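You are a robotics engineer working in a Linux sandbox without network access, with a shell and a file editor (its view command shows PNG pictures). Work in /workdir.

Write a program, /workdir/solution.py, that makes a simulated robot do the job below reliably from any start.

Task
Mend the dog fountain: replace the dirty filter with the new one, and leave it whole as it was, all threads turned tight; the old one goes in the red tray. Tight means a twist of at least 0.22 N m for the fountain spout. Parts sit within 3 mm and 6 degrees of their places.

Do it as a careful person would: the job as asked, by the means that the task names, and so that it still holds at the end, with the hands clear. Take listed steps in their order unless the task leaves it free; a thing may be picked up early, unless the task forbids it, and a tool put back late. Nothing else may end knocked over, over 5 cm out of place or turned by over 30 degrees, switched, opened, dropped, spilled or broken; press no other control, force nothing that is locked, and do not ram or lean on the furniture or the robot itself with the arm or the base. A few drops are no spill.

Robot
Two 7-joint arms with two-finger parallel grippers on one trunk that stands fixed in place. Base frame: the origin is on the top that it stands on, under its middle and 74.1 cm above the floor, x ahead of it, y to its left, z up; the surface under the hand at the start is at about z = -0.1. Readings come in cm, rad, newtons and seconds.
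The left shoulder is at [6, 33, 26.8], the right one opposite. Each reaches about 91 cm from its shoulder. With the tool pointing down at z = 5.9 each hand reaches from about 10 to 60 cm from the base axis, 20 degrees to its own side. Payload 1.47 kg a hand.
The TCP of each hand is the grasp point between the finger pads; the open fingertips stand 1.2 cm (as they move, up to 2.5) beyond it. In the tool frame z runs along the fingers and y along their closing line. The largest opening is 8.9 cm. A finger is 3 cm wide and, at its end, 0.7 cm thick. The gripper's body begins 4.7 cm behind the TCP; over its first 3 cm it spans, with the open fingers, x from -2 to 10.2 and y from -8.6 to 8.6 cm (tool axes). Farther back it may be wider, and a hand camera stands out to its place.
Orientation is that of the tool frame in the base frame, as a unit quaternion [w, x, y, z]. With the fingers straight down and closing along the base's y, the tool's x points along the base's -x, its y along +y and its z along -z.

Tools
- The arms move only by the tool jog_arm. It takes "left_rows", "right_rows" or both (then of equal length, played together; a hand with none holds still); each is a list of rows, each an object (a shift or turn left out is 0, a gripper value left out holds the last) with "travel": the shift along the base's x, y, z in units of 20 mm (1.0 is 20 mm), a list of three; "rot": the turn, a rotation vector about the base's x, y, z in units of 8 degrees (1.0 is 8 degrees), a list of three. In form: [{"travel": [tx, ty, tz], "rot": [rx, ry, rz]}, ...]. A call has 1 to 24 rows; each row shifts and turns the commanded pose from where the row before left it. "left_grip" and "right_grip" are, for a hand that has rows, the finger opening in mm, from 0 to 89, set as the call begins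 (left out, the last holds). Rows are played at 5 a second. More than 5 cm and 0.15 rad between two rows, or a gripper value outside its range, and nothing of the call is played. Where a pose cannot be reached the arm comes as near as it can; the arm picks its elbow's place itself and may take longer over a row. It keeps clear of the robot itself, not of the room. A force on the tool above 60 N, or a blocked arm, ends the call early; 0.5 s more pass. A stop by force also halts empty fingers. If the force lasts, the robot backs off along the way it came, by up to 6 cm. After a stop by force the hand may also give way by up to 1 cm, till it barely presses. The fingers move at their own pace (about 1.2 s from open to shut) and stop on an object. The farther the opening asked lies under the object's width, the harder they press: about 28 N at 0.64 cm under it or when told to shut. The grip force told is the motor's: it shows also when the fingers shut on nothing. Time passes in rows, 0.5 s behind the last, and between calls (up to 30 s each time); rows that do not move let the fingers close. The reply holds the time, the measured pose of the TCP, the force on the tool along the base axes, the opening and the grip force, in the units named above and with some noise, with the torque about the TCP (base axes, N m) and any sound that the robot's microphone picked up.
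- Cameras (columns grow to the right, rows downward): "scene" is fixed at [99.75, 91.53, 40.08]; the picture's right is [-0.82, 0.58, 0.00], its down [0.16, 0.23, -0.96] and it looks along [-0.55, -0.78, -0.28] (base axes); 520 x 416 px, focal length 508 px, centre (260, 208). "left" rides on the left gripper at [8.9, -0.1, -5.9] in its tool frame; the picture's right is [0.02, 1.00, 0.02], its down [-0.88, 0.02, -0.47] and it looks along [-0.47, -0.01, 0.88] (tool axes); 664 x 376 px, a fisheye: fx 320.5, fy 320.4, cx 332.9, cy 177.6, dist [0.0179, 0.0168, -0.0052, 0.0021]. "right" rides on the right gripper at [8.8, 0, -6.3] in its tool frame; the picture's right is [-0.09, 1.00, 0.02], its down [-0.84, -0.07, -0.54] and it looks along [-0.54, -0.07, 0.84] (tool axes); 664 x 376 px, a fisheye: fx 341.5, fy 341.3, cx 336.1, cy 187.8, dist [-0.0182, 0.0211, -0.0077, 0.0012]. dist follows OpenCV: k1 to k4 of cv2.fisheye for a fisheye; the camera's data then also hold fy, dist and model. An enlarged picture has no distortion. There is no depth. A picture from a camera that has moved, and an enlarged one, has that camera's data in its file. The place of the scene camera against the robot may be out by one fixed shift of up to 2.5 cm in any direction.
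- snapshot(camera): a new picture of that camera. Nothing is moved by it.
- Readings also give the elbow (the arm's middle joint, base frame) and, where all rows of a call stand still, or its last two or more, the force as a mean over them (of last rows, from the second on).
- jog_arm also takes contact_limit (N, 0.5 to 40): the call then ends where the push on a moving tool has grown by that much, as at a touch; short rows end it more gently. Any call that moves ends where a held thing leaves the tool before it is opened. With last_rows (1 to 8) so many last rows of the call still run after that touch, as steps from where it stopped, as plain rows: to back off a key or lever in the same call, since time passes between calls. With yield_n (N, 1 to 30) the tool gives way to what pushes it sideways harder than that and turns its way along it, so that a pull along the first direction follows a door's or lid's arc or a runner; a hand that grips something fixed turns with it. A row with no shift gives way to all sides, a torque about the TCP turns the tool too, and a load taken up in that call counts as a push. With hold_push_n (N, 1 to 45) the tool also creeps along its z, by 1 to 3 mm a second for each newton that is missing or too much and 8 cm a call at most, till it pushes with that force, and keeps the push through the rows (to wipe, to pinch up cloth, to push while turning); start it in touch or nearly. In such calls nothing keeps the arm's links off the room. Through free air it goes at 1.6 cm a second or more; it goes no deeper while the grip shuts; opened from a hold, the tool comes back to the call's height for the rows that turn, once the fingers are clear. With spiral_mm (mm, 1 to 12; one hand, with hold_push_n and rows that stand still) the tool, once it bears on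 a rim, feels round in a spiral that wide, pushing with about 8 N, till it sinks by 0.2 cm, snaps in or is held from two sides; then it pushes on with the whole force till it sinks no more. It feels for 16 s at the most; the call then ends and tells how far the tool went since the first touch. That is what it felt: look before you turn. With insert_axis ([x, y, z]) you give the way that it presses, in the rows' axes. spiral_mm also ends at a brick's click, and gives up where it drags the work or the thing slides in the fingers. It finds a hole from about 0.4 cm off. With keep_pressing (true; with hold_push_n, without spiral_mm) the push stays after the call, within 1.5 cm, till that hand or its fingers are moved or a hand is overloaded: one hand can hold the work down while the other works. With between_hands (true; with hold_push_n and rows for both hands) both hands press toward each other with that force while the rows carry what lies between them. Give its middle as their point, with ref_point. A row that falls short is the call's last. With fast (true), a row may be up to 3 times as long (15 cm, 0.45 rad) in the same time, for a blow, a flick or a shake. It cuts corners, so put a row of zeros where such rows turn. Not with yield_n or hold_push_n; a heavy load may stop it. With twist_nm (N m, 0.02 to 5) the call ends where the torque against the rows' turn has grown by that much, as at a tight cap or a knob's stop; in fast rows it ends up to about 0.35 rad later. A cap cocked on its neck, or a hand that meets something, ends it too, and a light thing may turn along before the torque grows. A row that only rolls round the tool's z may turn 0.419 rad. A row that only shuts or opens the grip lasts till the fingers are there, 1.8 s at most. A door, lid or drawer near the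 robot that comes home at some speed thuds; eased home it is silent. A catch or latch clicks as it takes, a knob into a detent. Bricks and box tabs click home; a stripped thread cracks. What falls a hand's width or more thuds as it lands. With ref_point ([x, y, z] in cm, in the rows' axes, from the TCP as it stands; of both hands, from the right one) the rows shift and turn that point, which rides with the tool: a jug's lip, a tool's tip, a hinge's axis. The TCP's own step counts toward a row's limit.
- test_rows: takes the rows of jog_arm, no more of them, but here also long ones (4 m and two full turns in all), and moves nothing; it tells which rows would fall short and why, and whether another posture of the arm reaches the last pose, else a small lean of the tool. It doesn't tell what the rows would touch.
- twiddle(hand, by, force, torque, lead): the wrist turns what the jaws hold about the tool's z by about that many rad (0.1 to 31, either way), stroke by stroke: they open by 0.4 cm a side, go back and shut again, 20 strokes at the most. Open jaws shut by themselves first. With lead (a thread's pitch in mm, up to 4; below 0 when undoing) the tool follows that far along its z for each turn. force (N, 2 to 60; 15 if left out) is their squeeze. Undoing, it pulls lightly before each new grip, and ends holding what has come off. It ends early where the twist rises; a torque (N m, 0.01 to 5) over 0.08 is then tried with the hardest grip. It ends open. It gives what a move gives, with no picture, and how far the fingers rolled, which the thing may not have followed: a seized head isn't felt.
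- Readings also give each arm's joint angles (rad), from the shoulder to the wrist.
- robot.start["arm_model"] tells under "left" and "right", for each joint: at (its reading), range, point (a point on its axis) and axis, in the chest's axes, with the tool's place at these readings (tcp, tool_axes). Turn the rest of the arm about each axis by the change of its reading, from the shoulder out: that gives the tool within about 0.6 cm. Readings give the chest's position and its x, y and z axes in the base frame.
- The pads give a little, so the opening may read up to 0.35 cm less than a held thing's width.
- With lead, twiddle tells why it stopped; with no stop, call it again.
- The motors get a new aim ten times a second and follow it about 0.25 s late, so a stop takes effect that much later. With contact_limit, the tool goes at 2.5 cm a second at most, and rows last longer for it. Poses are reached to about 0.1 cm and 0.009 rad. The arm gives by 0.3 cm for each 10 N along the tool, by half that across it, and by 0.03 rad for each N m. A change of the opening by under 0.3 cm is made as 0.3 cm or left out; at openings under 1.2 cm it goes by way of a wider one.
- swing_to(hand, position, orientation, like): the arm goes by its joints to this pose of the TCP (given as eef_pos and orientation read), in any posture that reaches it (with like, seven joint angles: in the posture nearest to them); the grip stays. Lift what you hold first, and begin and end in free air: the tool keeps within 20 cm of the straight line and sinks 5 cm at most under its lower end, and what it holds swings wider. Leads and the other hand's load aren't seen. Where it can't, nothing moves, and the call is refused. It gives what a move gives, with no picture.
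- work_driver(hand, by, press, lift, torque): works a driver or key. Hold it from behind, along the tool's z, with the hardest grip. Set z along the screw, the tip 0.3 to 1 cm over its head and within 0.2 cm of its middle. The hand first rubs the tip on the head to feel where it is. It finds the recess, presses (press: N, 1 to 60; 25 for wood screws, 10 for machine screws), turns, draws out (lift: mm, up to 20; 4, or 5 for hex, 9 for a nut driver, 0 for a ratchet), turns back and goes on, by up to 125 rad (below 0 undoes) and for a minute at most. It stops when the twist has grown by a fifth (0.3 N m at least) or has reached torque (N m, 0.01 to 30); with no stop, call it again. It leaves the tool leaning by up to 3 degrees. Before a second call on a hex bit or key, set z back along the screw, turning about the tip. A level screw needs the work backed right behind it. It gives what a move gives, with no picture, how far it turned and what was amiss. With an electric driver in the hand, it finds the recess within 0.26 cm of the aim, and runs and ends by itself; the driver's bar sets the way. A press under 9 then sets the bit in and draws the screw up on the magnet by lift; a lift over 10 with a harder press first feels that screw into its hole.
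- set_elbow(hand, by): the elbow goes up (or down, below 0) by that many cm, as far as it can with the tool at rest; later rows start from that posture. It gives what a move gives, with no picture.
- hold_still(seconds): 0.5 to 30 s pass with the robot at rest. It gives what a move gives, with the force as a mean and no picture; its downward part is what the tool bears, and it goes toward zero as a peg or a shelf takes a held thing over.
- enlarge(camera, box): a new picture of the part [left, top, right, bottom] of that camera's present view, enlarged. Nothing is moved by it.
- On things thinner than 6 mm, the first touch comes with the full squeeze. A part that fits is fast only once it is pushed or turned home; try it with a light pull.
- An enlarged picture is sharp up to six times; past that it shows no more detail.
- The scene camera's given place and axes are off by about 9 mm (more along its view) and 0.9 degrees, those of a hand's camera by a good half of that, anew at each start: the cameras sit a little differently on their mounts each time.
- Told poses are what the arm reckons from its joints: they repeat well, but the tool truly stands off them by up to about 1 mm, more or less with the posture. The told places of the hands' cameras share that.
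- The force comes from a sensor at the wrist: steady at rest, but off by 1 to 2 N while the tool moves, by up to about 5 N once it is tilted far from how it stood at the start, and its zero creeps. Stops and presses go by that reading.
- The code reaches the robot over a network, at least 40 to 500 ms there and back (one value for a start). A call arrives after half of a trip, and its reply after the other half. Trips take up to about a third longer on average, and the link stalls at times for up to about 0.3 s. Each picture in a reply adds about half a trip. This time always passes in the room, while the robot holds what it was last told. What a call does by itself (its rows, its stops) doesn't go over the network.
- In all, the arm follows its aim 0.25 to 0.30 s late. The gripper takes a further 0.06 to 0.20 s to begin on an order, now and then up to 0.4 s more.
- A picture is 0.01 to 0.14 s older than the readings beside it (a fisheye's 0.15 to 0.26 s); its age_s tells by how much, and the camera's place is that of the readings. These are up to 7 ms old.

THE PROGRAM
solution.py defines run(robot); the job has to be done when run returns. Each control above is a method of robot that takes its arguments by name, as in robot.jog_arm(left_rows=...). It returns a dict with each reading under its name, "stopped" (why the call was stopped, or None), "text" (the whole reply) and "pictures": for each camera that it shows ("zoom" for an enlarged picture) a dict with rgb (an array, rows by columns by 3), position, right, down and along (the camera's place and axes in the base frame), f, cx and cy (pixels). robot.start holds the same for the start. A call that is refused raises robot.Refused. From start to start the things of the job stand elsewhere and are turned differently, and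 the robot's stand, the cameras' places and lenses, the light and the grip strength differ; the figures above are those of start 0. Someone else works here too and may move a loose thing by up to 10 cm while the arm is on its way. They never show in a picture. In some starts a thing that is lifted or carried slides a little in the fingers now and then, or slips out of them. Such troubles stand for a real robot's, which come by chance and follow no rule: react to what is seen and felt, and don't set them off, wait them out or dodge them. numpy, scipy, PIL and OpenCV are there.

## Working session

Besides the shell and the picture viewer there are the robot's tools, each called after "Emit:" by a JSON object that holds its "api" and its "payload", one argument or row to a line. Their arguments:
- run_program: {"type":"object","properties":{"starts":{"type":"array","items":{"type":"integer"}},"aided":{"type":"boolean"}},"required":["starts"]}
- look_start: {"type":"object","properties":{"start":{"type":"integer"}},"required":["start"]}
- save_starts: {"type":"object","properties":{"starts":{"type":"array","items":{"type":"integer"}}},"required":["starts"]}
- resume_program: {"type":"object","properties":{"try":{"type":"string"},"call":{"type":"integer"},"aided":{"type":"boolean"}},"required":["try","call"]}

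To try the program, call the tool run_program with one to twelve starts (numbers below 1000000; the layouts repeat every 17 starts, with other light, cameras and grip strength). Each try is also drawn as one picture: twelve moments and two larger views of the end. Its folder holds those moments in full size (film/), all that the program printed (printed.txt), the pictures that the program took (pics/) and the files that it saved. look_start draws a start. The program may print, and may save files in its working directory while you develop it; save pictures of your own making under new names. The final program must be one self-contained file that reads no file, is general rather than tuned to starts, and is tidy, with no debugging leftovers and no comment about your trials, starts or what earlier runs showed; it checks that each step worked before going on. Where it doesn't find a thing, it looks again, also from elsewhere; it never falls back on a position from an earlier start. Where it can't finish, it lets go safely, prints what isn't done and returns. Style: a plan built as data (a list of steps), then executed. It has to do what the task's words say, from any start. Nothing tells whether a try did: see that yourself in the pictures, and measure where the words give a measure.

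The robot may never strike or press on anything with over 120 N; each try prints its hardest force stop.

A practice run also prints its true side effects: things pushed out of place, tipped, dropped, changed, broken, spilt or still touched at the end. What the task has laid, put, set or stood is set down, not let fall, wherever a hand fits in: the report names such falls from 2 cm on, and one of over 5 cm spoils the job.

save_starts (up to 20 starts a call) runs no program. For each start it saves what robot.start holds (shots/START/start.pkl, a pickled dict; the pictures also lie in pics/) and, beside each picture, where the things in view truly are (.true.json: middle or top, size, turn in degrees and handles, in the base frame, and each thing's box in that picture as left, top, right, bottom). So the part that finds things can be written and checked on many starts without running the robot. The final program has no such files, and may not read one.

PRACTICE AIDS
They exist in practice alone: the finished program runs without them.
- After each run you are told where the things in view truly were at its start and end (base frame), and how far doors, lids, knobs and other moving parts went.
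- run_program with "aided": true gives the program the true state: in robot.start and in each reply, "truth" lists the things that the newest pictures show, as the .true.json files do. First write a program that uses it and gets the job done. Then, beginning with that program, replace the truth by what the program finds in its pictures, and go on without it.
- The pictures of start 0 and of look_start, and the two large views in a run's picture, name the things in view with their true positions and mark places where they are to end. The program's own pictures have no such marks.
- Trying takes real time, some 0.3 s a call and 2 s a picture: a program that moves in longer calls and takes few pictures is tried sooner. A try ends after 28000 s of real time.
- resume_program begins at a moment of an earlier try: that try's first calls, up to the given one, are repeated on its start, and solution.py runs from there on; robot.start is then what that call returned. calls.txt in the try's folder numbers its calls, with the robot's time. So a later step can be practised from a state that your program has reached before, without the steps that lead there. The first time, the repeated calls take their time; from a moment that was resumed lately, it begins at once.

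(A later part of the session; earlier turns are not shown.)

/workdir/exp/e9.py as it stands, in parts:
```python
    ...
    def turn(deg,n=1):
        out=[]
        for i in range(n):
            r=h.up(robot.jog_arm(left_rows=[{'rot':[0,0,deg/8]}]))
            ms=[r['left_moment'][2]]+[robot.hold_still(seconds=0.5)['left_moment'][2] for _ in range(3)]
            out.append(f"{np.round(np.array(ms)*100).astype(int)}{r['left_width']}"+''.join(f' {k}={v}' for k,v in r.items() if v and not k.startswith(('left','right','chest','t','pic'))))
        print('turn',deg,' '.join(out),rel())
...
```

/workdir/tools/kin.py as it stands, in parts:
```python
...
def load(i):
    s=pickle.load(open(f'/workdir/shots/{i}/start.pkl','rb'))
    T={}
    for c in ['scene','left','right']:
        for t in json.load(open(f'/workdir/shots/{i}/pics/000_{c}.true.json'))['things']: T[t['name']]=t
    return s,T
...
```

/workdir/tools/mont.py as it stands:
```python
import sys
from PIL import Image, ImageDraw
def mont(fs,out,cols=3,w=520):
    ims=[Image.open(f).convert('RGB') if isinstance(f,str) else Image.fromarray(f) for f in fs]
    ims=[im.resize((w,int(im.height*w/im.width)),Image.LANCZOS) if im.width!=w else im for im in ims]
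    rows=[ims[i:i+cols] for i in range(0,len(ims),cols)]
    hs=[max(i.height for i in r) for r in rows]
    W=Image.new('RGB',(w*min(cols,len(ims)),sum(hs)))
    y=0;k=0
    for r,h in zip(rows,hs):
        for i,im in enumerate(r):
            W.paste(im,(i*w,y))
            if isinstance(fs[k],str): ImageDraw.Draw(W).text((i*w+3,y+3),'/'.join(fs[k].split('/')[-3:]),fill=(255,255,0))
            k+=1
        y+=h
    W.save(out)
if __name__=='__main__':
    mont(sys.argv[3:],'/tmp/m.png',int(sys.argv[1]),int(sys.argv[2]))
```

```bash
cd /workdir && cat /tmp/c.py /tmp/g.py /tmp/o.py; cat exp/e10.py; nproc; free -g
```

```text
import sys; sys.path[:0]=['/workdir/exp','/workdir/tools']
from lib import *
from scipy.optimize import least_squares
from mont import mont
for st in (0,6):
    D,T=pickle.load(open(f'runs/012_start{st}/cal.pkl','rb'))
    sp=np.array(T['fountain spout']['centre'][:2]+[T['fountain spout']['foot_top_z'][1]])
    U=[]
    for d in D:
        z=d['z']; im=z['rgb'].astype(np.float32); u=project(z,sp)[0]; k=z['f']/np.dot(sp-z['position'],z['along'])
        g=im[...,0]+im[...,1]
        dog=cv2.GaussianBlur(g,(0,0),0.35*k)-cv2.GaussianBlur(g,(0,0),0.15*k)
        Y,X=np.indices(g.shape); dog[np.hypot(X-u[0],Y-u[1])>1.5*k]=0
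        y,x=np.unravel_index(dog.argmax(),g.shape); r=np.hypot(X-x,Y-y)
        th=(np.median(g[r<0.1*k])+np.median(g[(r>0.4*k)&(r<0.5*k)]))/2
        m=(g<th)&(r<0.45*k); U.append([X[m].mean(),Y[m].mean()])
        d['rad']=2*X[m].std()/k
    print('dot r',np.array([d['rad'] for d in D]), 'cam in tool',np.array([d['R'].T@(d['z']['position']-d['p']) for d in D]).std(0))
    def fix(c,R,x):
        c=dict(c); A=np.array([c['right'],c['down'],c['along']]).T
        c['position']=c['position']+A@x[:3]; A=A@Rot.from_rotvec(x[3:6]).as_matrix()
        c['right'],c['down'],c['along']=A.T; return c
    for idx in (range(12),[0,1,2,3,7,9],[0,2,3,7,9,10]):
        def f(x):
            o=[]
            for i in idx:
                d,u=D[i],U[i]
                c=fix(d['z'],d['R'],x); k=c['f']/np.dot(x[6:]-c['position'],c['along'])
                o+=list((project(c,x[6:])[0]-u)/k)
            return np.r_[np.array(o)/0.02,x[:3]/0.4,x[3:6]/0.008]
        r=least_squares(f,np.r_[np.zeros(6),sp])
        print(r.x[:3],np.degrees(r.x[3:6]),r.x[6:],sp,'res mm',r.fun[:-6]*0.2,'sd',np.sqrt(np.diag(np.linalg.inv(r.jac.T@r.jac)))[6:])
        if len(idx)==12: pickle.dump((r.x,[fix(d['z'],d['R'],r.x) for d in D],[fix(d['s'],d['R'],r.x) for d in D],T),open(f'/tmp/cal{st}.pkl','wb'))
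import sys; sys.path[:0]=['/workdir/exp','/workdir/tools']
from lib import *
import json
from PIL import Image
from scipy import ndimage as ni
def fix(c,x):
    c=dict(c); A=np.array([c['right'],c['down'],c['along']]).T
    c['position']=c['position']+A@x[:3]; A=A@Rot.from_rotvec(x[3:6]).as_matrix()
    c['right'],c['down'],c['along']=A.T; return c
def pic(f,x):
    c={k:(np.array(v) if isinstance(v,list) else v) for k,v in json.load(open(f+'.json')).items()}
    c['rgb']=np.array(Image.open(f+'.png').convert('RGB')); return fix(c,x)
def hough(cs,ax,rs,zs,n=8,q=40):
    a=np.linspace(0,2*np.pi,72,endpoint=False)
    Rr,Z,A=np.meshgrid(rs,zs,a,indexing='ij')
    P=np.c_[(ax[0]+Rr*np.cos(A)).ravel(),(ax[1]+Rr*np.sin(A)).ravel(),Z.ravel()]
    S=0
    for c in cs:
        im=cv2.GaussianBlur(c['rgb'].astype(np.float32),(0,0),1.0)
        g=np.sqrt((cv2.Sobel(im,-1,1,0)**2+cv2.Sobel(im,-1,0,1)**2).sum(2))**0.5
        u=project(c,P); v=ni.map_coordinates(g,[u[:,1],u[:,0]],order=1).reshape(Rr.shape)
        S=S+v.mean(2)/len(cs)
    m=(S==ni.maximum_filter(S,(5,15)))
    o=sorted([(S[i,j],rs[i],zs[j]) for i,j in zip(*np.nonzero(m))])[::-1][:n]
    print('  '.join(f'r{r:.2f} z{z:.2f} ({s:.1f})' for s,r,z in o))
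for st in (0,6):
    x,Z,S,T=pickle.load(open(f'/tmp/cal{st}.pkl','rb'))
    hough(S,x[6:],np.arange(5,12,0.04),np.arange(0,11,0.05),10)
    hough(Z,x[6:],np.arange(0.2,2,0.02),np.arange(7,15,0.04),10)
x,Z,S,T=pickle.load(open(f'/tmp/cal0.pkl','rb'))
P=lambda *n:[pic('runs/005_start0/pics/'+k,x) for k in n]
ax=[57.95,28.45]
print('dish');hough(P('038_left','040_left','042_zoom','045_left'),ax,np.arange(0.2,2,0.02),np.arange(7,13,0.04))
print('filter');hough(P('083_left','085_left','086_zoom','090_left'),ax,np.arange(0.2,4,0.02),np.arange(0,13,0.04))
print('empty');hough(P('093_left','105_left','106_zoom','090_left','085_left'),ax,np.arange(2.5,10.5,0.04),np.arange(-0.5,7,0.04))
import sys; sys.path[:0]=['/workdir/exp','/workdir/tools']
from lib import *
from mont import mont
ims=[]
for st in [1, 3, 4, 6, 7, 8, 9, 11, 12, 13, 14, 17]:
    S,D,T0,T=pickle.load(open(f'runs/015_start{st}/cal.pkl','rb'))
    z=T['fountain bowl']['foot_top_z'][0]
    X,Y=np.meshgrid(np.arange(0,110,0.2),np.arange(55,-25,-0.2))
    P=np.c_[X.ravel(),Y.ravel(),np.full(X.size,z)]; o=np.zeros(X.shape+(3,),np.uint8)
    for k,s in enumerate(S[::-1]):
        u=project(s['s'],P).astype(np.float32).reshape(X.shape+(2,))
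        im=cv2.remap(s['s']['rgb'],u,None,cv2.INTER_LINEAR); m=(u[...,1]>1)&(u[...,1]<374); o[m]=im[m]
    cv2.putText(o,str(st),(5,25),0,0.8,(255,255,0),2)
    cv2.circle(o,(30,110),int(84*5),(255,0,255),1)
    ims.append(o); g=T0.get('green parts tray'); print(st,g and (g['centre'],g['size'],g['yaw']))
mont(ims,'/tmp/m.png',3,550)
def run(robot):
    h=H(robot); g=H(robot,'right'); c0=robot.start['pictures']['left']; R0=h.R; p0=h.p
    def cam():
        c=dict(c0); M=h.R@R0.T
        for k in ('right','down','along'): c[k]=M@c0[k]
        c['position']=h.p+M@(c0['position']-p0); return c
    import builtins
    H.up.__globals__['print']=lambda *a,**k:None
    g.move([g.p[0],g.p[1],42]); a=0.55
    g.swing([32,-17,43],tool(a,0.26)@Rot.from_euler('z',np.pi/2).as_matrix(),[a,-0.5,0,1.7,0,1.3,1.57])
    h.move([h.p[0],h.p[1],38]); S=[]
    b=-0.25; u=np.array([np.cos(b),np.sin(b),0])
    h.swing(SH+u*42+[0,0,11],tool(b,0.2),[-b,-0.3,0,1.8,0,1.2,0]); S.append(dict(p=h.p,R=h.R,s=h.snap()))
    h.fine(SH+u*68+[0,0,7],tool(b,0.5)); S.append(dict(p=h.p,R=h.R,s=h.snap()))
    T0=dict(h.T)
    sp=h.top('spout'); b=bearing(sp); D=[]
    for (dx,dy,dz,yaw,tilt) in [(-5,0,16,0,20),(0,0,6,-60,0),(0,0,7,30,0),(0,0,6,120,0),(-4,0,6,0,30),(-3,6,13,0,5)]:
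        h.move(sp+[dx,dy,dz],tool(b+np.radians(yaw),np.radians(tilt)),still=2)
        z=h.zoom('left',cam(),sp,55)
        D.append(dict(p=h.p,R=h.R,z=z,s=h.snap() if len(D) in (0,2) else None))
    pickle.dump((S,D,T0,h.T),open('cal.pkl','wb'))
2
               total        used        free      shared  buff/cache   available
Mem:               3           0           3           0           0           3
Swap:              0           0           0
```

View /workdir/start0/pics/000_scene.png

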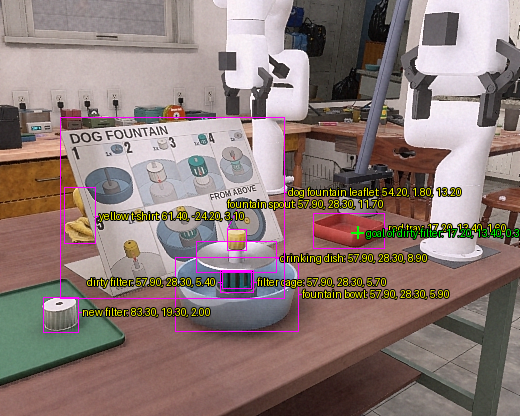

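```bash
cd /workdir && cat > /tmp/a.py <<'E'
import sys; sys.path[:0]=['/workdir/exp','/workdir/tools']
from lib import *
from mont import mont
ims=[]
for st in [1, 4, 12, 13]:
    S,D,T0,T=pickle.load(open(f'runs/015_start{st}/cal.pkl','rb'))
    ims+=[S[0]['s']['rgb'],S[1]['s']['rgb'],D[0]['s']['rgb']]
mont(ims,'/tmp/m.png',3,560)
for k,t in T0.items(): print(k,t)
print(S[0]['s'].keys())
E
python3 /tmp/a.py; cat runs/005_start0/calls.txt | head -5; ls runs/005_start0 runs/005_start0/pics | head -80
```

```text
fountain bowl {'name': 'fountain bowl', 'centre': [53.5, 14.8, 5.8], 'size': [19.7, 19.7, 12.0], 'yaw': 173.0, 'tilt': 0, 'foot_top_z': [-0.2, 11.8]}
new filter {'name': 'new filter', 'centre': [86.9, -4.5, 1.8], 'size': [4.6, 4.6, 3.4], 'yaw': 41.0, 'tilt': 0, 'foot_top_z': [0.2, 3.5]}
filter cage {'name': 'filter cage', 'centre': [53.5, 14.8, 5.5], 'size': [5.4, 5.4, 3.9], 'yaw': 173.0, 'tilt': 0, 'foot_top_z': [3.5, 7.5]}
drinking dish {'name': 'drinking dish', 'centre': [53.5, 14.8, 8.7], 'size': [12.8, 12.4, 2.4], 'yaw': 173.0, 'tilt': 0, 'foot_top_z': [7.5, 9.9]}
fountain spout {'name': 'fountain spout', 'centre': [53.5, 14.8, 11.3], 'size': [3.0, 3.0, 2.7], 'yaw': -102.0, 'tilt': 0, 'foot_top_z': [9.9, 12.7]}
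dirty filter {'name': 'dirty filter', 'centre': [53.5, 14.8, 5.2], 'size': [4.6, 4.6, 3.4], 'yaw': 173.0, 'tilt': 0, 'foot_top_z': [3.5, 6.9]}
fountain scrap {'name': 'fountain scrap', 'top': [19.8, 13.8, 0.2], 'size': [11.9, 11.9], 'yaw': 151.0}
dog fountain leaflet {'name': 'dog fountain leaflet', 'centre': [52.8, -12.4, 13.0], 'size': [42.0, 19.3, 26.5], 'yaw': 173.0, 'tilt': 0, 'foot_top_z': [-0.2, 26.3]}
green parts tray {'name': 'green parts tray', 'centre': [93.5, -3.1, 0.3], 'size': [24.3, 26.2, 1.2], 'yaw': 176.0, 'tilt': 0, 'foot_top_z': [-0.2, 0.9]}
dict_keys(['position', 'right', 'down', 'along', 'f', 'cx', 'cy', 'fy', 'dist', 'model', 'age_s', 'rgb'])
1 3.8 s swing_to
2 4.1 s snapshot
3 4.5 s snapshot
4 6.8 s jog_arm
5 7.1 s snapshot
runs/005_start0:
calls.txt
film
film.png
pics
printed.txt
solution.py

runs/005_start0/pics:
022_zoom.json
022_zoom.png
023_scene.json
023_scene.png
025_left.json
025_left.png
028_left.json
028_left.png
036_left.json
036_left.png
038_left.json
038_left.png
040_left.json
040_left.png
042_zoom.json
042_zoom.png
045_left.json
045_left.png
046_zoom.json
046_zoom.png
049_left.json
049_left.png
051_left.json
051_left.png
058_left.json
058_left.png
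060_left.json
060_left.png
063_left.json
063_left.png
064_zoom.json
064_zoom.png
068_left.json
068_left.png
069_zoom.json
069_zoom.png
071_left.json
071_left.png
073_left.json
073_left.png
080_left.json
080_left.png
083_left.json
083_left.png
085_left.json
085_left.png
086_zoom.json
086_zoom.png
090_left.json
090_left.png
091_zoom.json
091_zoom.png
093_left.json
093_left.png
095_left.json
095_left.png
102_left.json
102_left.png
105_left.json
105_left.png
106_zoom.json
106_zoom.png
107_zoom.json
107_zoom.png
109_left.json
109_left.png
112_scene.json
112_scene.png
115_scene.json
115_scene.png
118_left.json
```

View /tmp/m.png

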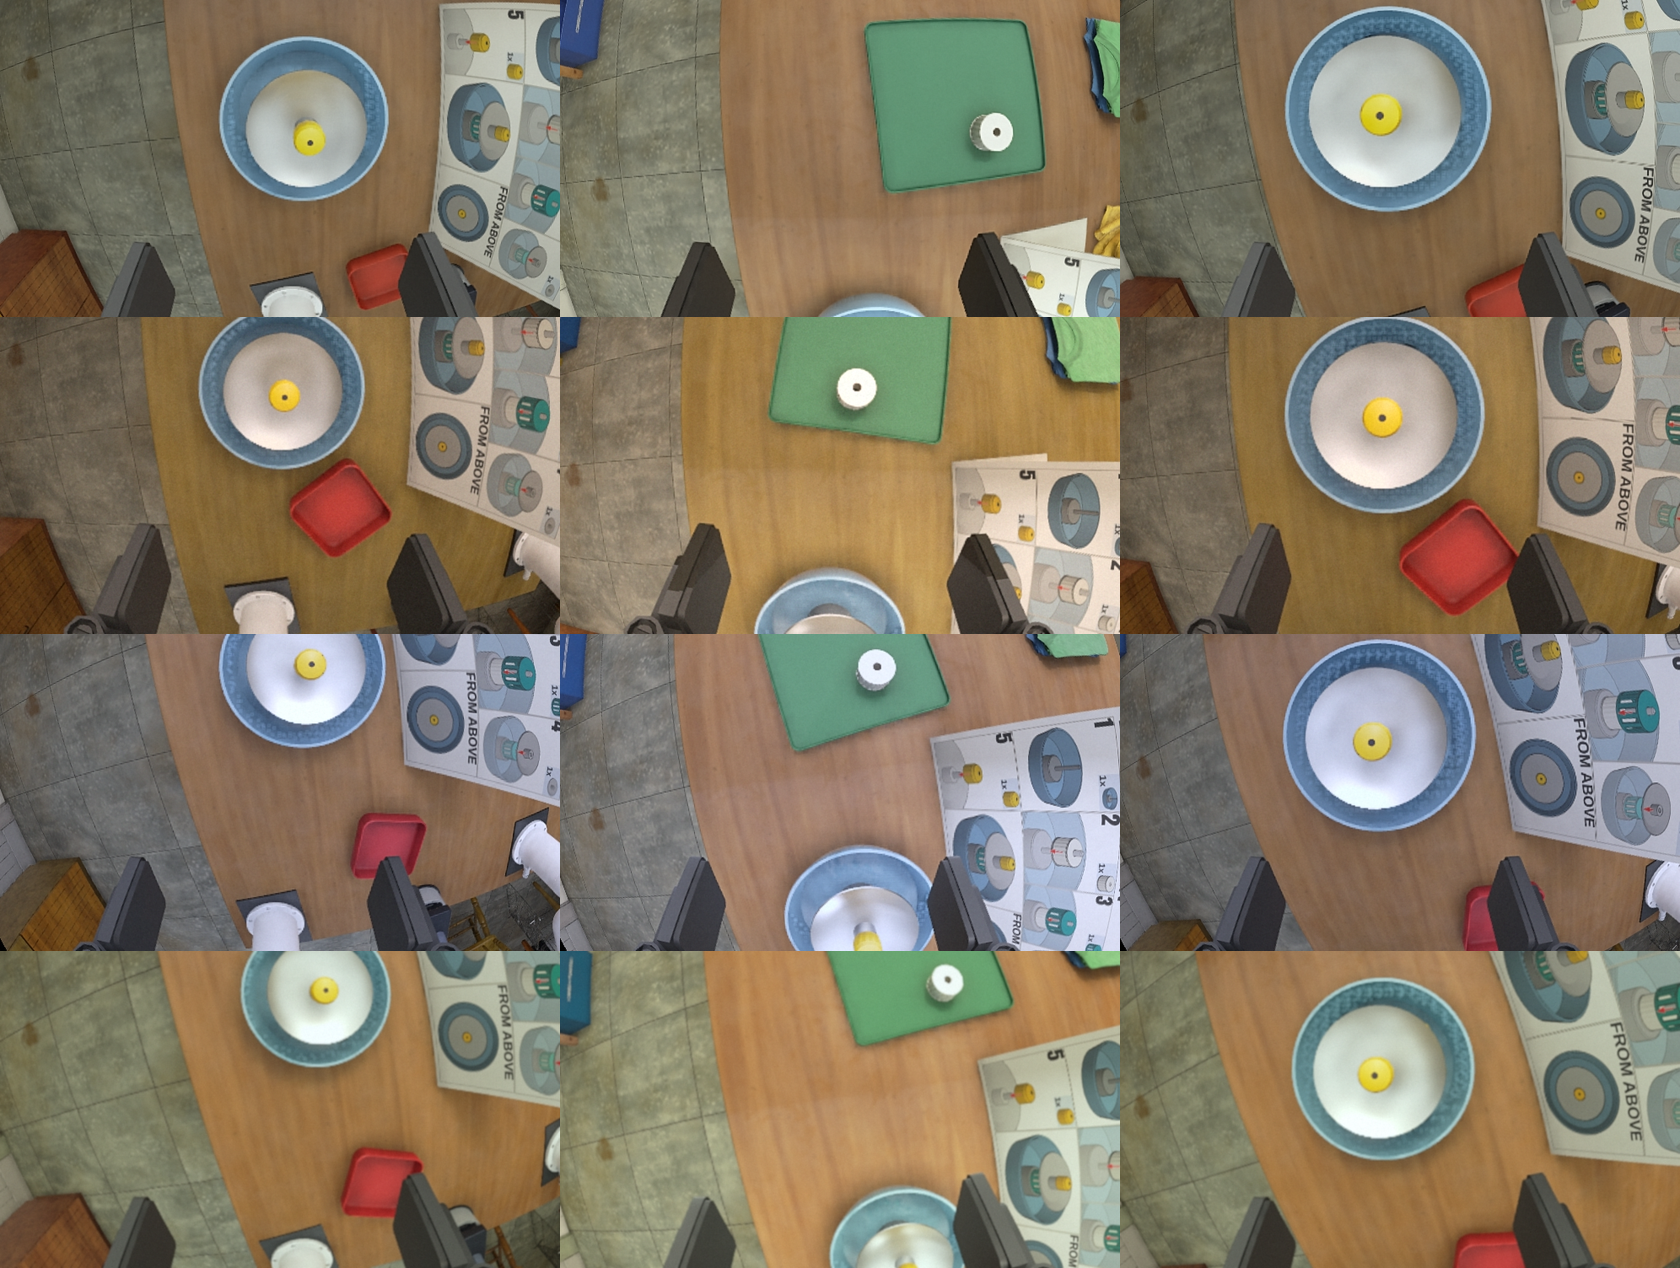

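```bash
cd /workdir && P=runs/005_start0/pics; python3 tools/mont.py 4 420 $P/025_left.png $P/028_left.png $P/036_left.png $P/040_left.png $P/049_left.png $P/051_left.png $P/060_left.png $P/071_left.png $P/083_left.png $P/090_left.png $P/093_left.png $P/095_left.png $P/102_left.png $P/105_left.png $P/109_left.png $P/118_left.png; ls $P | tail -30 | grep png
```

```text
083_left.png
085_left.png
086_zoom.png
090_left.png
091_zoom.png
093_left.png
095_left.png
102_left.png
105_left.png
106_zoom.png
107_zoom.png
109_left.png
112_scene.png
115_scene.png
118_left.png
```

View /tmp/m.png

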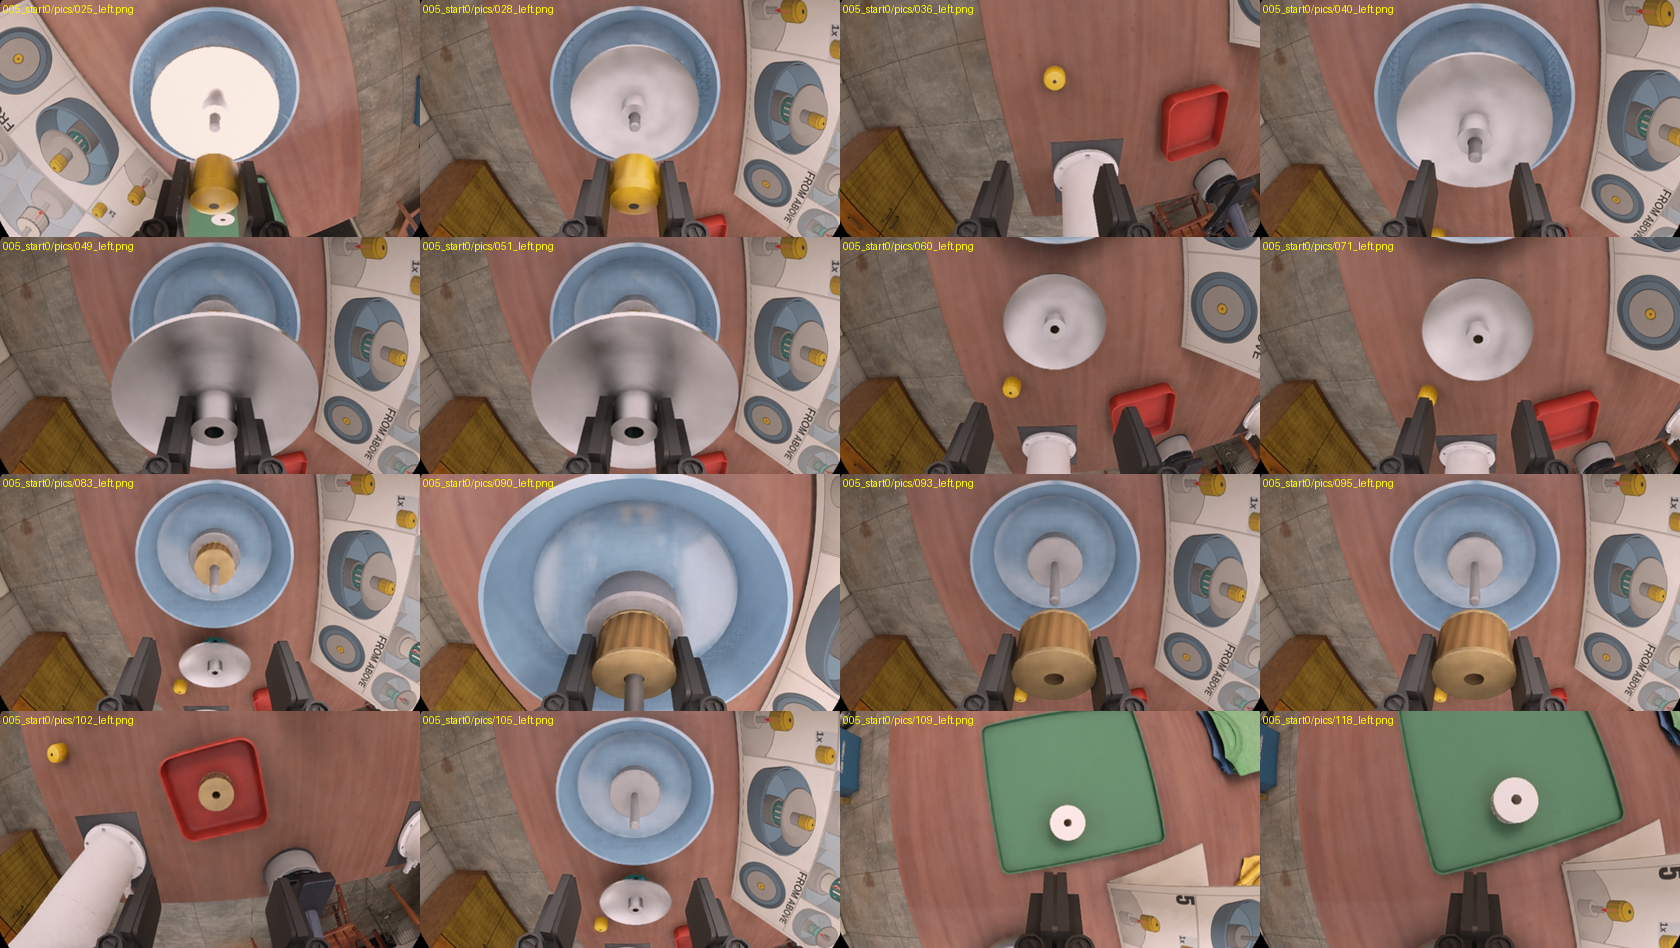

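```bash
mkdir -p /workdir/src && cd /workdir && df -h . | tail -1 && cat > src/a_base.py <<'E'
"""Replace the filter of the dog fountain.

The left hand looks and handles the parts; the right hand steadies the bowl.
Lengths are in cm, angles in rad, forces in N and twists in N m, all in the base frame.
"""
from dataclasses import dataclass, replace

import cv2
import numpy as np
from scipy import ndimage
from scipy.optimize import least_squares
from scipy.spatial.transform import Rotation

UP = np.array([0.0, 0.0, 1.0])
ZERO = np.zeros(3)
DEG = np.pi / 180
SHOULDER = {"left": np.array([6.0, 33.0, 26.8]), "right": np.array([6.0, -33.0, 26.8])}

# Weights of red, green and blue that make a colour stand out.
YELLOW = (0.5, 0.5, -1.0)
WHITE = (0.0, 0.0, 1.0)
BLUE = (-1.0, 0.0, 1.0)
TAN = (1.0, 0.3, -1.0)
TEAL = (-1.0, 0.7, 0.3)


@dataclass(frozen=True)
class Part:
    """A round part that is stacked on the fountain's stem."""
    name: str
    tint: tuple
    hole: float     # radius of the dark hole in its top
    radius: float   # radius where the fingers take it
    span: float     # largest radius
    height: float
    seat: float     # height of its top over the table in the whole fountain

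    def scaled(self, scale):
        sizes = ("hole", "radius", "span", "height", "seat")
        return replace(self, **{key: getattr(self, key) * scale for key in sizes})


# The fountain's proportions; its actual scale is measured.
PARTS = {part.name: part for part in (
    Part("spout", YELLOW, 0.3, 1.6, 1.6, 2.9, 13.7),
    Part("dish", WHITE, 0.575, 1.4, 6.8, 2.6, 10.8),
    Part("cage", TEAL, 0.575, 2.9, 2.9, 4.2, 8.2),
    Part("dirty filter", TAN, 0.575, 2.45, 2.45, 3.6, 7.6),
    Part("new filter", WHITE, 0.575, 2.45, 2.45, 3.6, 7.6),
)}
RIM_RADIUS, RIM_WIDTH, RIM_HEIGHT = 10.5, 0.45, 6.15
STEM_HEIGHT = 12.8


class Failed(Exception):
    """A step did not have the effect that it should."""


# ---------------------------------------------------------------- geometry

def heading(angle):
    """Level unit vector(s) at the given angle(s) from the base's x."""
    return np.stack([np.cos(angle), np.sin(angle), np.zeros_like(angle)], axis=-1)


def bearing(point, side="left"):
    """Direction in which a point lies from a shoulder."""
    away = point - SHOULDER[side]
    return np.arctan2(away[1], away[0])


def at_height(point, z):
    return np.array([point[0], point[1], z])


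def level_distance(a, b):
    return np.linalg.norm((a - b)[..., :2], axis=-1)


def tool(yaw, tilt=0.0):
    """Tool axes: fingers down, camera toward yaw, fingertips swung that way by tilt."""
    return Rotation.from_euler("ZY", [yaw, -tilt]).as_matrix() @ np.diag([1.0, -1.0, -1.0])


def level_grid(centre, half, step):
    """Points of a level square round centre; the first index runs along x."""
    ticks = np.arange(-round(half / step), round(half / step) + 1) * step
    x, y = np.meshgrid(ticks, ticks, indexing="ij")
    return centre + np.stack([x, y, np.zeros_like(x)], axis=-1)


def intersect(sightings):
    """The point nearest to all lines (eye, point), and by how much the worst misses it."""
    eyes = [eye for eye, _ in sightings]
    ways = [(point - eye) / np.linalg.norm(point - eye) for eye, point in sightings]
    across = [np.eye(3) - np.outer(way, way) for way in ways]
    best = np.linalg.lstsq(sum(across), sum(a @ eye for a, eye in zip(across, eyes)), rcond=None)[0]
    return best, max(np.linalg.norm(a @ (best - eye)) for a, eye in zip(across, eyes))


# ------------------------------------------------------------------ vision

class View:
    """A picture, with its camera's place and axes corrected by a shift and a turn."""

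    def __init__(self, picture, correction):
        self.picture = picture
        told = np.array([picture[key] for key in ("right", "down", "along")]).T
        self.eye = np.array(picture["position"]) + told @ correction[:3]
        self.axes = told @ Rotation.from_rotvec(correction[3:]).as_matrix()

    def project(self, points):
        lens = self.picture
        x, y, z = np.moveaxis((points - self.eye) @ self.axes, -1, 0)
        if lens.get("model") == "fisheye":
            off_axis = np.hypot(x, y) + 1e-9
            angle = np.arctan2(off_axis, z)
            gain = angle * np.polyval([*lens["dist"][::-1], 1.0], np.minimum(angle, 1.4) ** 2) / off_axis
            fy = lens["fy"]
        else:
            gain, fy = 1 / np.maximum(z, 1e-3), lens["f"]
        return np.stack([lens["cx"] + lens["f"] * gain * x, lens["cy"] + fy * gain * y], axis=-1)

    def colours(self, points):
        """The colours in which a 2-D array of points appears; NaN outside the picture."""
        pixels = self.project(points).astype(np.float32)
        return cv2.remap(self.picture["rgb"].astype(np.float32), pixels, None, cv2.INTER_LINEAR,
                         borderValue=(np.nan,) * 3)

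    def slide(self, point, z):
        """The point at height z that appears where the given one does."""
        return self.eye + (point - self.eye) * (z - self.eye[2]) / (point[2] - self.eye[2])


@dataclass
class Circle:
    centre: np.ndarray
    radius: float
    support: float  # share of its round on which an edge lies


def fit_circle(view, centre, radius, slack, tint=None, wall=0.0):
    """The level circle within slack of a guess that lies on edges of the picture.

    With tint, only edges count where that colour grows outward.
    With wall, the circle is the outer of two edges that far apart.
    """
    ways = heading(np.linspace(0, 2 * np.pi, 360, endpoint=False))
    spokes = ways.reshape(-1, 5, 3).mean(axis=1)
    basis = np.c_[spokes[:, :2], np.ones(len(spokes))]
    pixel = np.linalg.norm(centre - view.eye) / view.picture["f"]
    step = max(pixel / 2, 0.008)

    def edges(band, step):
        offsets = np.arange(-round(band / step), round(band / step) + 1) * step
        total = 0.0
        for edge in {radius, radius - wall}:
            rings = view.colours(centre + ways[:, None] * np.maximum(edge + offsets, 0)[:, None])
            rings = rings.reshape(len(spokes), 5, -1, 3).mean(axis=1)
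            slope = np.nan_to_num(ndimage.gaussian_filter1d(rings, 1.5, axis=1, order=1, mode="nearest"))
            total += np.sqrt(np.linalg.norm(slope, axis=2) if tint is None else np.maximum(slope @ tint, 0))
        return offsets, total

    while slack > 2 * step:
        coarse = max(step, slack / 10)
        offsets, strength = edges(2.5 * slack, coarse)
        ticks = np.linspace(-slack, slack, 15)
        trials = np.stack(np.meshgrid(ticks, ticks, np.clip(ticks, -0.2 * radius, 0.2 * radius)), -1).reshape(-1, 3)
        index = np.clip(np.rint((trials @ basis.T - offsets[0]) / coarse).astype(int), 0, len(offsets) - 1)
        best = trials[strength[np.arange(len(spokes)), index].sum(axis=1).argmax()]
        centre, radius, slack = centre + at_height(best, 0), radius + best[2], slack / 4

    offsets, strength = edges(7 * step, step)
    weight = (strength / (strength.max(axis=1, keepdims=True) + 1e-9)) ** 12
    seen = strength.max(axis=1) > max(0.4 * np.percentile(strength.max(axis=1), 75), 0.7)
    if seen.sum() < 12:
        return Circle(centre, radius, 0.0)
    found = weight[seen] @ offsets / weight[seen].sum(axis=1)
    fit = least_squares(lambda x: basis[seen] @ x - found, ZERO, loss="cauchy", f_scale=step)
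    support = np.sum(np.abs(fit.fun) < 2 * step) / len(spokes)
    return Circle(centre + at_height(fit.x, 0), radius + fit.x[2], support)


def ring_mean(image, inner, outer):
    """Mean of an image over a ring round each pixel; NaN where most of the ring is unseen."""
    size = int(np.ceil(outer))
    distance = np.hypot(*np.mgrid[-size:size + 1, -size:size + 1])
    kernel = ((distance >= inner) & (distance <= outer)).astype(np.float32)
    kernel /= kernel.sum()
    total, seen = (cv2.filter2D(layer.astype(np.float32), -1, kernel, borderType=cv2.BORDER_CONSTANT)
                   for layer in (np.nan_to_num(image), np.isfinite(image)))
    return np.where(seen > 0.6, total / np.maximum(seen, 0.6), np.nan)


def find_tops(view, part, centre, reach):
    """Places at the height of centre that look like a part's top, as (score, point), best first."""
    step = 0.1
    grid = level_grid(centre, reach + part.span + 2, step)
    image = view.colours(grid) @ part.tint
    hole = ring_mean(image, 0, 0.7 * part.hole / step)
    zone = (1.4 * part.hole / step, 0.8 * part.radius / step)
    face = ring_mean(image, *zone)
    mottle = np.sqrt(np.maximum(ring_mean(image ** 2, *zone) - face ** 2, 0))
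    around = ring_mean(image, 1.15 * part.span / step, (1.15 * part.span + 1) / step)
    score = np.nan_to_num(face - np.maximum(hole, around) - mottle)
    score[level_distance(grid, centre) > reach] = 0
    peaks = (score == ndimage.maximum_filter(score, 21)) & (score > 10)
    return sorted(zip(score[peaks], grid[peaks]), key=lambda peak: -peak[0])[:5]
E
cat > /tmp/t1.py <<'E'
import sys,pickle,time; sys.path[:0]=['/workdir/src','/workdir/tools']
from a_base import *
np.set_printoptions(precision=2,suppress=True,linewidth=200)
out={}
for st in [1, 3, 4, 6, 7, 8, 9, 11, 12, 13, 14, 17]:
    S,D,T0,T=pickle.load(open(f'/workdir/runs/015_start{st}/cal.pkl','rb'))
    top=lambda n,T=T:np.array(T[n]['centre'][:2]+[T[n]['foot_top_z'][1]])
    t=time.time()
    v=View(S[0]['s'],np.zeros(6))
    c=find_tops(v,PARTS['spout'],at_height(v.eye,13.2),35)
    print(st,'spout',top('fountain spout',T0),[(int(s),p[:2]) for s,p in c[:3]])
    sp=c[0][1]; rays=[];pics=[];sup=[]
    for d in D:
        v=View(d['z'],np.zeros(6)); c=find_tops(v,PARTS['spout'],top('fountain spout'),3)
        k=fit_circle(v,c[0][1],0.3,0.15,tint=(0.5,0.5,0)); sup.append((int(c[0][0]),round(k.support,2)))
        rays.append((k.centre-v.eye)@v.axes); pics.append(d['z'])
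    def miss(x):
        o=[]
        for p,r in zip(pics,rays):
            v=View(p,x[:6]); o.append(np.cross((x[6:]-v.eye)@v.axes,r/np.linalg.norm(r)))
        return np.r_[np.ravel(o)/0.02,x[:3]/0.4,x[3:6]/0.008]
    f=least_squares(miss,np.r_[np.zeros(6),sp]); x=f.x
    print('   ',sup,x[6:],top('fountain spout'),'res',np.abs(f.fun[:-6]).max()*0.02)
    si=[];rr=[]
    for p in (D[0]['s'],D[2]['s'],S[0]['s']):
        v=View(p,x[:6]); k=fit_circle(v,x[6:]-7.55*UP,10.5,1.2,wall=0.45); si.append((v.eye,k.centre)); rr.append((v,k))
    c,m=intersect(si[:2]+[(x[6:],x[6:]+UP)])
    rs=np.array([k.radius*(v.eye[2]-c[2])/(v.eye[2]-k.centre[2]) for v,k in rr]); s=rs[:2].mean()/10.5
    b=T['fountain bowl']
    print('    rim',c,round(m,3),rs,[round(k.support,2) for v,k in rr],'s %.3f z0 %.2f'%(s,c[2]-6.15*s),'true %.3f'%(b['size'][0]/21),b['foot_top_z'],'loose %.2f'%(x[8]-c[2]-7.55*s))
    v=View(S[1]['s'],x[:6]); c=find_tops(v,PARTS['new filter'].scaled(s),at_height(v.eye,c[2]-6.15*s+0.4+3.6*s),40)
    print('    filter',top('new filter'),[(int(s),p[:2]) for s,p in c[:3]],'t %.1f'%(time.time()-t))
    out[st]=x
pickle.dump(out,open('/tmp/cals.pkl','wb'))
E
python3 /tmp/t1.py 2>&1 | sed 's/array//g; s/np.float64//g'
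```

```text
/dev/vda        252G  2.0G   80G   3% /
1 spout [43.9 20.5 14.4] [(106, ([43.45, 20.51]))]
    [(115, (1.0)), (115, (1.0)), (115, (1.0)), (93, (1.0)), (114, (1.0)), (113, (1.0))] [43.9  20.56 14.4 ] [43.9 20.5 14.4] res 0.00980813947130621
    rim [43.93 20.59  6.06] 0.038 [11.21 11.21 11.2 ] [(1.0), (0.75), (1.0)] s 1.067 z0 -0.50 true 1.076 [-0.5, 13.3] loose 0.27
    filter [72.4 -5.5  3.8] [(125, ([72.47, -5.27]))] t 0.7
3 spout [45.9 24.9 13.2] [(93, ([46.16, 25.49]))]
    [(105, (1.0)), (96, (1.0)), (99, (1.0)), (84, (1.0)), (98, (1.0)), (102, (1.0))] [45.87 24.88 13.25] [45.9 24.9 13.2] res 0.008241915347562578
    rim [45.91 24.91  5.73] 0.053 [10.23 10.22 10.23] [(1.0), (0.82), (1.0)] s 0.974 z0 -0.26 true 0.981 [-0.4, 12.2] loose 0.16
    filter [78.1 -2.7  3.5] [(138, ([78.18, -2.49]))] t 0.6
4 spout [49.5 21.1 13.6] [(110, ([49.4 , 20.54]))]
    [(104, (1.0)), (101, (1.0)), (111, (1.0)), (97, (1.0)), (102, (1.0)), (106, (1.0))] [49.53 21.14 13.7 ] [49.5 21.1 13.6] res 0.011605992854740758
    rim [49.56 21.16  5.59] 0.036 [10.99 11.   10.98] [(0.96), (0.75), (0.83)] s 1.047 z0 -0.85 true 1.057 [-0.9, 12.6] loose 0.20
    filter [83.9 10.2  3.2] [(147, ([83.85, 10.42])), (10, ([ 60.45, -14.58]))] t 0.6
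6 spout [49.9 18.2 14.5] [(80, ([50.24, 17.91]))]
    [(143, (1.0)), (121, (1.0)), (118, (1.0)), (95, (1.0)), (115, (1.0)), (117, (1.0))] [49.95 18.17 14.59] [49.9 18.2 14.5] res 0.0188310555373965
    rim [49.98 18.21  6.55] 0.05 [11.11 11.11 11.1 ] [(1.0), (0.78), (0.99)] s 1.058 z0 0.04 true 1.067 [-0.1, 13.6] loose 0.05
    filter [86.8  1.9  4.2] [(122, ([86.85,  2.1 ])), (11, ([ 63.95, -17.8 ]))] t 0.6
7 spout [51.1 14.8 12.5] [(52, ([51.59, 15.17]))]
    [(110, (1.0)), (98, (1.0)), (93, (1.0)), (87, (1.0)), (83, (1.0)), (104, (1.0))] [51.13 14.87 12.57] [51.1 14.8 12.5] res 0.010619056900250445
    rim [51.16 14.9   5.4 ] 0.04 [9.72 9.72 9.71] [(1.0), (1.0), (1.0)] s 0.926 z0 -0.29 true 0.929 [-0.4, 11.5] loose 0.18
    filter [78.1  2.8  3.4] [(146, ([78.02,  2.97]))] t 0.6
8 spout [47.4 16.2 12.2] [(34, ([47.77, 15.93]))]
    [(98, (1.0)), (68, (1.0)), (69, (1.0)), (61, (1.0)), (60, (1.0)), (85, (1.0))] [47.42 16.22 12.23] [47.4 16.2 12.2] res 0.008656814532813861
    rim [47.43 16.22  5.12] 0.018 [9.77 9.78 9.77] [(1.0), (0.75), (0.9)] s 0.931 z0 -0.61 true 0.933 [-0.6, 11.4] loose 0.09
    filter [89.8 10.8  3.1] [(110, ([89.78, 10.92])), (11, ([54.98, 14.52]))] t 0.6
9 spout [49.3 14.8 14.8] [(82, ([49.19, 14.25]))]
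    [(130, (1.0)), (111, (1.0)), (99, (1.0)), (106, (1.0)), (83, (1.0)), (93, (1.0))] [49.25 14.78 14.9 ] [49.3 14.8 14.8] res 0.016695148185411512
    rim [49.32 14.8   6.7 ] 0.079 [11.22 11.2  11.22] [(1.0), (0.79), (0.89)] s 1.068 z0 0.13 true 1.081 [0.0, 13.8] loose 0.14
    filter [85.  -1.6  4.2] [(139, ([85.02, -1.51]))] t 0.6
11 spout [48.8 27.8 13. ] [(65, ([48.3 , 28.01]))]
    [(78, (1.0)), (90, (1.0)), (87, (1.0)), (72, (1.0)), (72, (1.0)), (82, (1.0))] [48.83 27.88 13.13] [48.8 27.8 13. ] res 0.007976569299984332
    rim [48.88 27.92  5.7 ] 0.071 [10.06 10.07 10.05] [(0.88), (0.72), (1.0)] s 0.959 z0 -0.20 true 0.962 [-0.2, 12.1] loose 0.20
    filter [77.4 28.4  3.7] [(106, ([77.67, 28.44])), (16, ([42.37,  4.84])), (11, ([47.77,  5.74]))] t 0.6
12 spout [54.5 16.4 14.3] [(82, ([54.16, 16.48]))]
    [(105, (1.0)), (126, (1.0)), (123, (1.0)), (94, (1.0)), (111, (1.0)), (111, (1.0))] [54.45 16.34 14.38] [54.5 16.4 14.3] res 0.018640095954945424
    rim [54.5  16.35  6.05] 0.053 [11.11 11.13 11.12] [(1.0), (0.75), (0.62)] s 1.059 z0 -0.46 true 1.062 [-0.4, 13.2] loose 0.33
    filter [88.5  5.5  3.8] [(132, ([88.41,  5.53])), (11, ([ 69.41, -12.37])), (10, ([ 71.01, -12.47]))] t 0.6
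13 spout [53.5 14.8 12.7] [(54, ([53.98, 15.35]))]
    [(121, (1.0)), (105, (1.0)), (97, (1.0)), (87, (1.0)), (94, (1.0)), (99, (1.0))] [53.49 14.77 12.72] [53.5 14.8 12.7] res 0.010315782572149379
    rim [53.53 14.79  5.59] 0.048 [9.79 9.78 9.79] [(1.0), (0.83), (0.68)] s 0.932 z0 -0.14 true 0.938 [-0.2, 11.8] loose 0.09
    filter [86.9 -4.5  3.5] [(137, ([86.89, -4.3 ]))] t 0.6
14 spout [42.2 23.9 11.9] [(43, ([42.86, 23.94]))]
    [(123, (1.0)), (80, (1.0)), (75, (1.0)), (70, (1.0)), (67, (1.0)), (120, (1.0))] [42.3  23.88 11.96] [42.2 23.9 11.9] res 0.014456409857037444
    rim [42.34 23.89  4.73] 0.044 [9.81 9.8  9.79] [(1.0), (0.88), (1.0)] s 0.934 z0 -1.01 true 0.933 [-1.0, 11.0] loose 0.18
    filter [73.8 26.7  2.8] [(135, ([74.1 , 26.49]))] t 0.6
17 spout [57.9 28.3 13. ] [(51, ([58.  , 28.12]))]
    [(125, (1.0)), (62, (1.0)), (71, (1.0)), (62, (1.0)), (119, (1.0)), (103, (1.0))] [57.98 28.35 13.08] [57.9 28.3 13. ] res 0.04661028243482967
    rim [58.02 28.38  5.75] 0.063 [9.81 9.8  9.81] [(1.0), (0.83), (0.76)] s 0.934 z0 0.01 true 0.938 [-0.1, 12.0] loose 0.28
    filter [83.3 19.3  3.7] [(132, ([83.42, 19.25])), (10, ([65.82,  6.35])), (10, ([56.12, -8.25]))] t 0.6
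```

```bash
cd /workdir && sed -i 's/^RIM_RADIUS, RIM_WIDTH, RIM_HEIGHT = 10.5,/RIM_RADIUS, RIM_WIDTH, RIM_HEIGHT = 10.44,/' src/a_base.py && cat >> src/a_base.py <<'E'


def shades(view, grid):
    """Redness, yellowness and brightness of points, as logarithms: a colour cast only shifts them."""
    red, green, blue = np.moveaxis(np.log(cv2.blur(view.colours(grid), (3, 3)) + 8), -1, 0)
    return np.stack([red - green, (red + green) / 2 - blue, (red + green) / 2], axis=-1)


def bare_table(views, grid, foot, rim):
    """Which points of the grid have, in some view, the colour of the table round the bowl."""
    distance = level_distance(grid, foot)
    bare = np.zeros(distance.shape, bool)
    for view in views:
        shade = shades(view, grid)
        sample = shade[(distance > rim + 3) & (distance < rim + 10) & np.isfinite(shade[..., 0])]
        warm = sample[:, 0] + sample[:, 1]
        wood = np.median(sample[warm >= np.percentile(warm, 30)], axis=0)
        bare |= np.linalg.norm((shade - wood) / (0.13, 0.22, 0.7), axis=-1) < 1
    return ndimage.median_filter(bare, 5) & (distance > rim)


def find_trays(view, centre, reach):
    """Red squares of a tray's size at the height of centre, as (middle, side), best first."""
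    step = 0.2
    grid = level_grid(centre, reach, step)
    redness = np.nan_to_num(shades(view, grid)[..., 0])
    strongest = cv2.blur(redness, (25, 25)).max()
    found = []
    for share in (0.6, 0.75):
        mask = ndimage.binary_opening(redness > max(share * strongest, 0.45), iterations=2)
        for outline in cv2.findContours(mask.astype(np.uint8), cv2.RETR_EXTERNAL, cv2.CHAIN_APPROX_SIMPLE)[0]:
            (column, row), sides, _ = cv2.minAreaRect(outline)
            short, long = np.sort(sides) * step
            if short > 8 and long < 20:
                squareness = cv2.contourArea(outline) * step ** 2 / long ** 2
                found.append((squareness, grid[0, 0] + step * np.array([row, column, 0]), short))
    return [(middle, side) for _, middle, side in sorted(found, key=lambda tray: -tray[0])]
E
cat > /tmp/t2.py <<'E'
import sys,pickle,time; sys.path[:0]=['/workdir/src','/workdir/tools']
from a_base import *
from mont import mont
np.set_printoptions(precision=2,suppress=True,linewidth=200)
X=pickle.load(open('/tmp/cals.pkl','rb')); ims=[]
for st in [1, 3, 4, 6, 7, 8, 9, 11, 12, 13, 14, 17]:
    S,D,T0,T=pickle.load(open(f'/workdir/runs/015_start{st}/cal.pkl','rb')); x=X[st]
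    b=T['fountain bowl']; foot=np.array(b['centre'][:2]+[b['foot_top_z'][0]])
    V=[View(p,x[:6]) for p in (S[0]['s'],S[1]['s'],D[0]['s'])]
    g=level_grid(at_height([48,25],foot[2]),42,0.4)
    m=bare_table(V,g,foot,b['size'][0]/2)
    im=np.nan_to_num(V[1].colours(g)); c=V[0].colours(g); im=np.where(np.isfinite(c),c,im)
    im[~m]*=0.35; d=ndimage.distance_transform_edt(m)*0.4
    im[(d>8)&(d<8.5)]=255
    im=cv2.resize(im.astype(np.uint8)[::-1,::-1],None,fx=1.5,fy=1.5); cv2.putText(im,str(st),(5,25),0,0.8,(255,255,0),2); ims.append(im)
    print(st,T0['fountain scrap']['top'],T0['fountain scrap']['size'],round(float(level_distance(np.array(T0['fountain scrap']['top']),SHOULDER['left'])),1),find_trays(V[0],at_height([25,15],foot[2]+2.5),30)[:1])
mont(ims,'/tmp/m.png',4,316)
E
python3 /tmp/t2.py 2>&1 | sed 's/array//g; s/np.float64//g'
```

```text
Traceback (most recent call last):
  File "/tmp/t2.py", line 11, in <module>
    m=bare_table(V,g,foot,b['size'][0]/2)
  File "/workdir/src/a_base.py", line 225, in bare_table
    wood = np.median(sample[warm >= np.percentile(warm, 30)], axis=0)
                                    ~~~~~~~~~~~~~^^^^^^^^^^
IndexError: index -1 is out of bounds for axis 0 with size 0
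```

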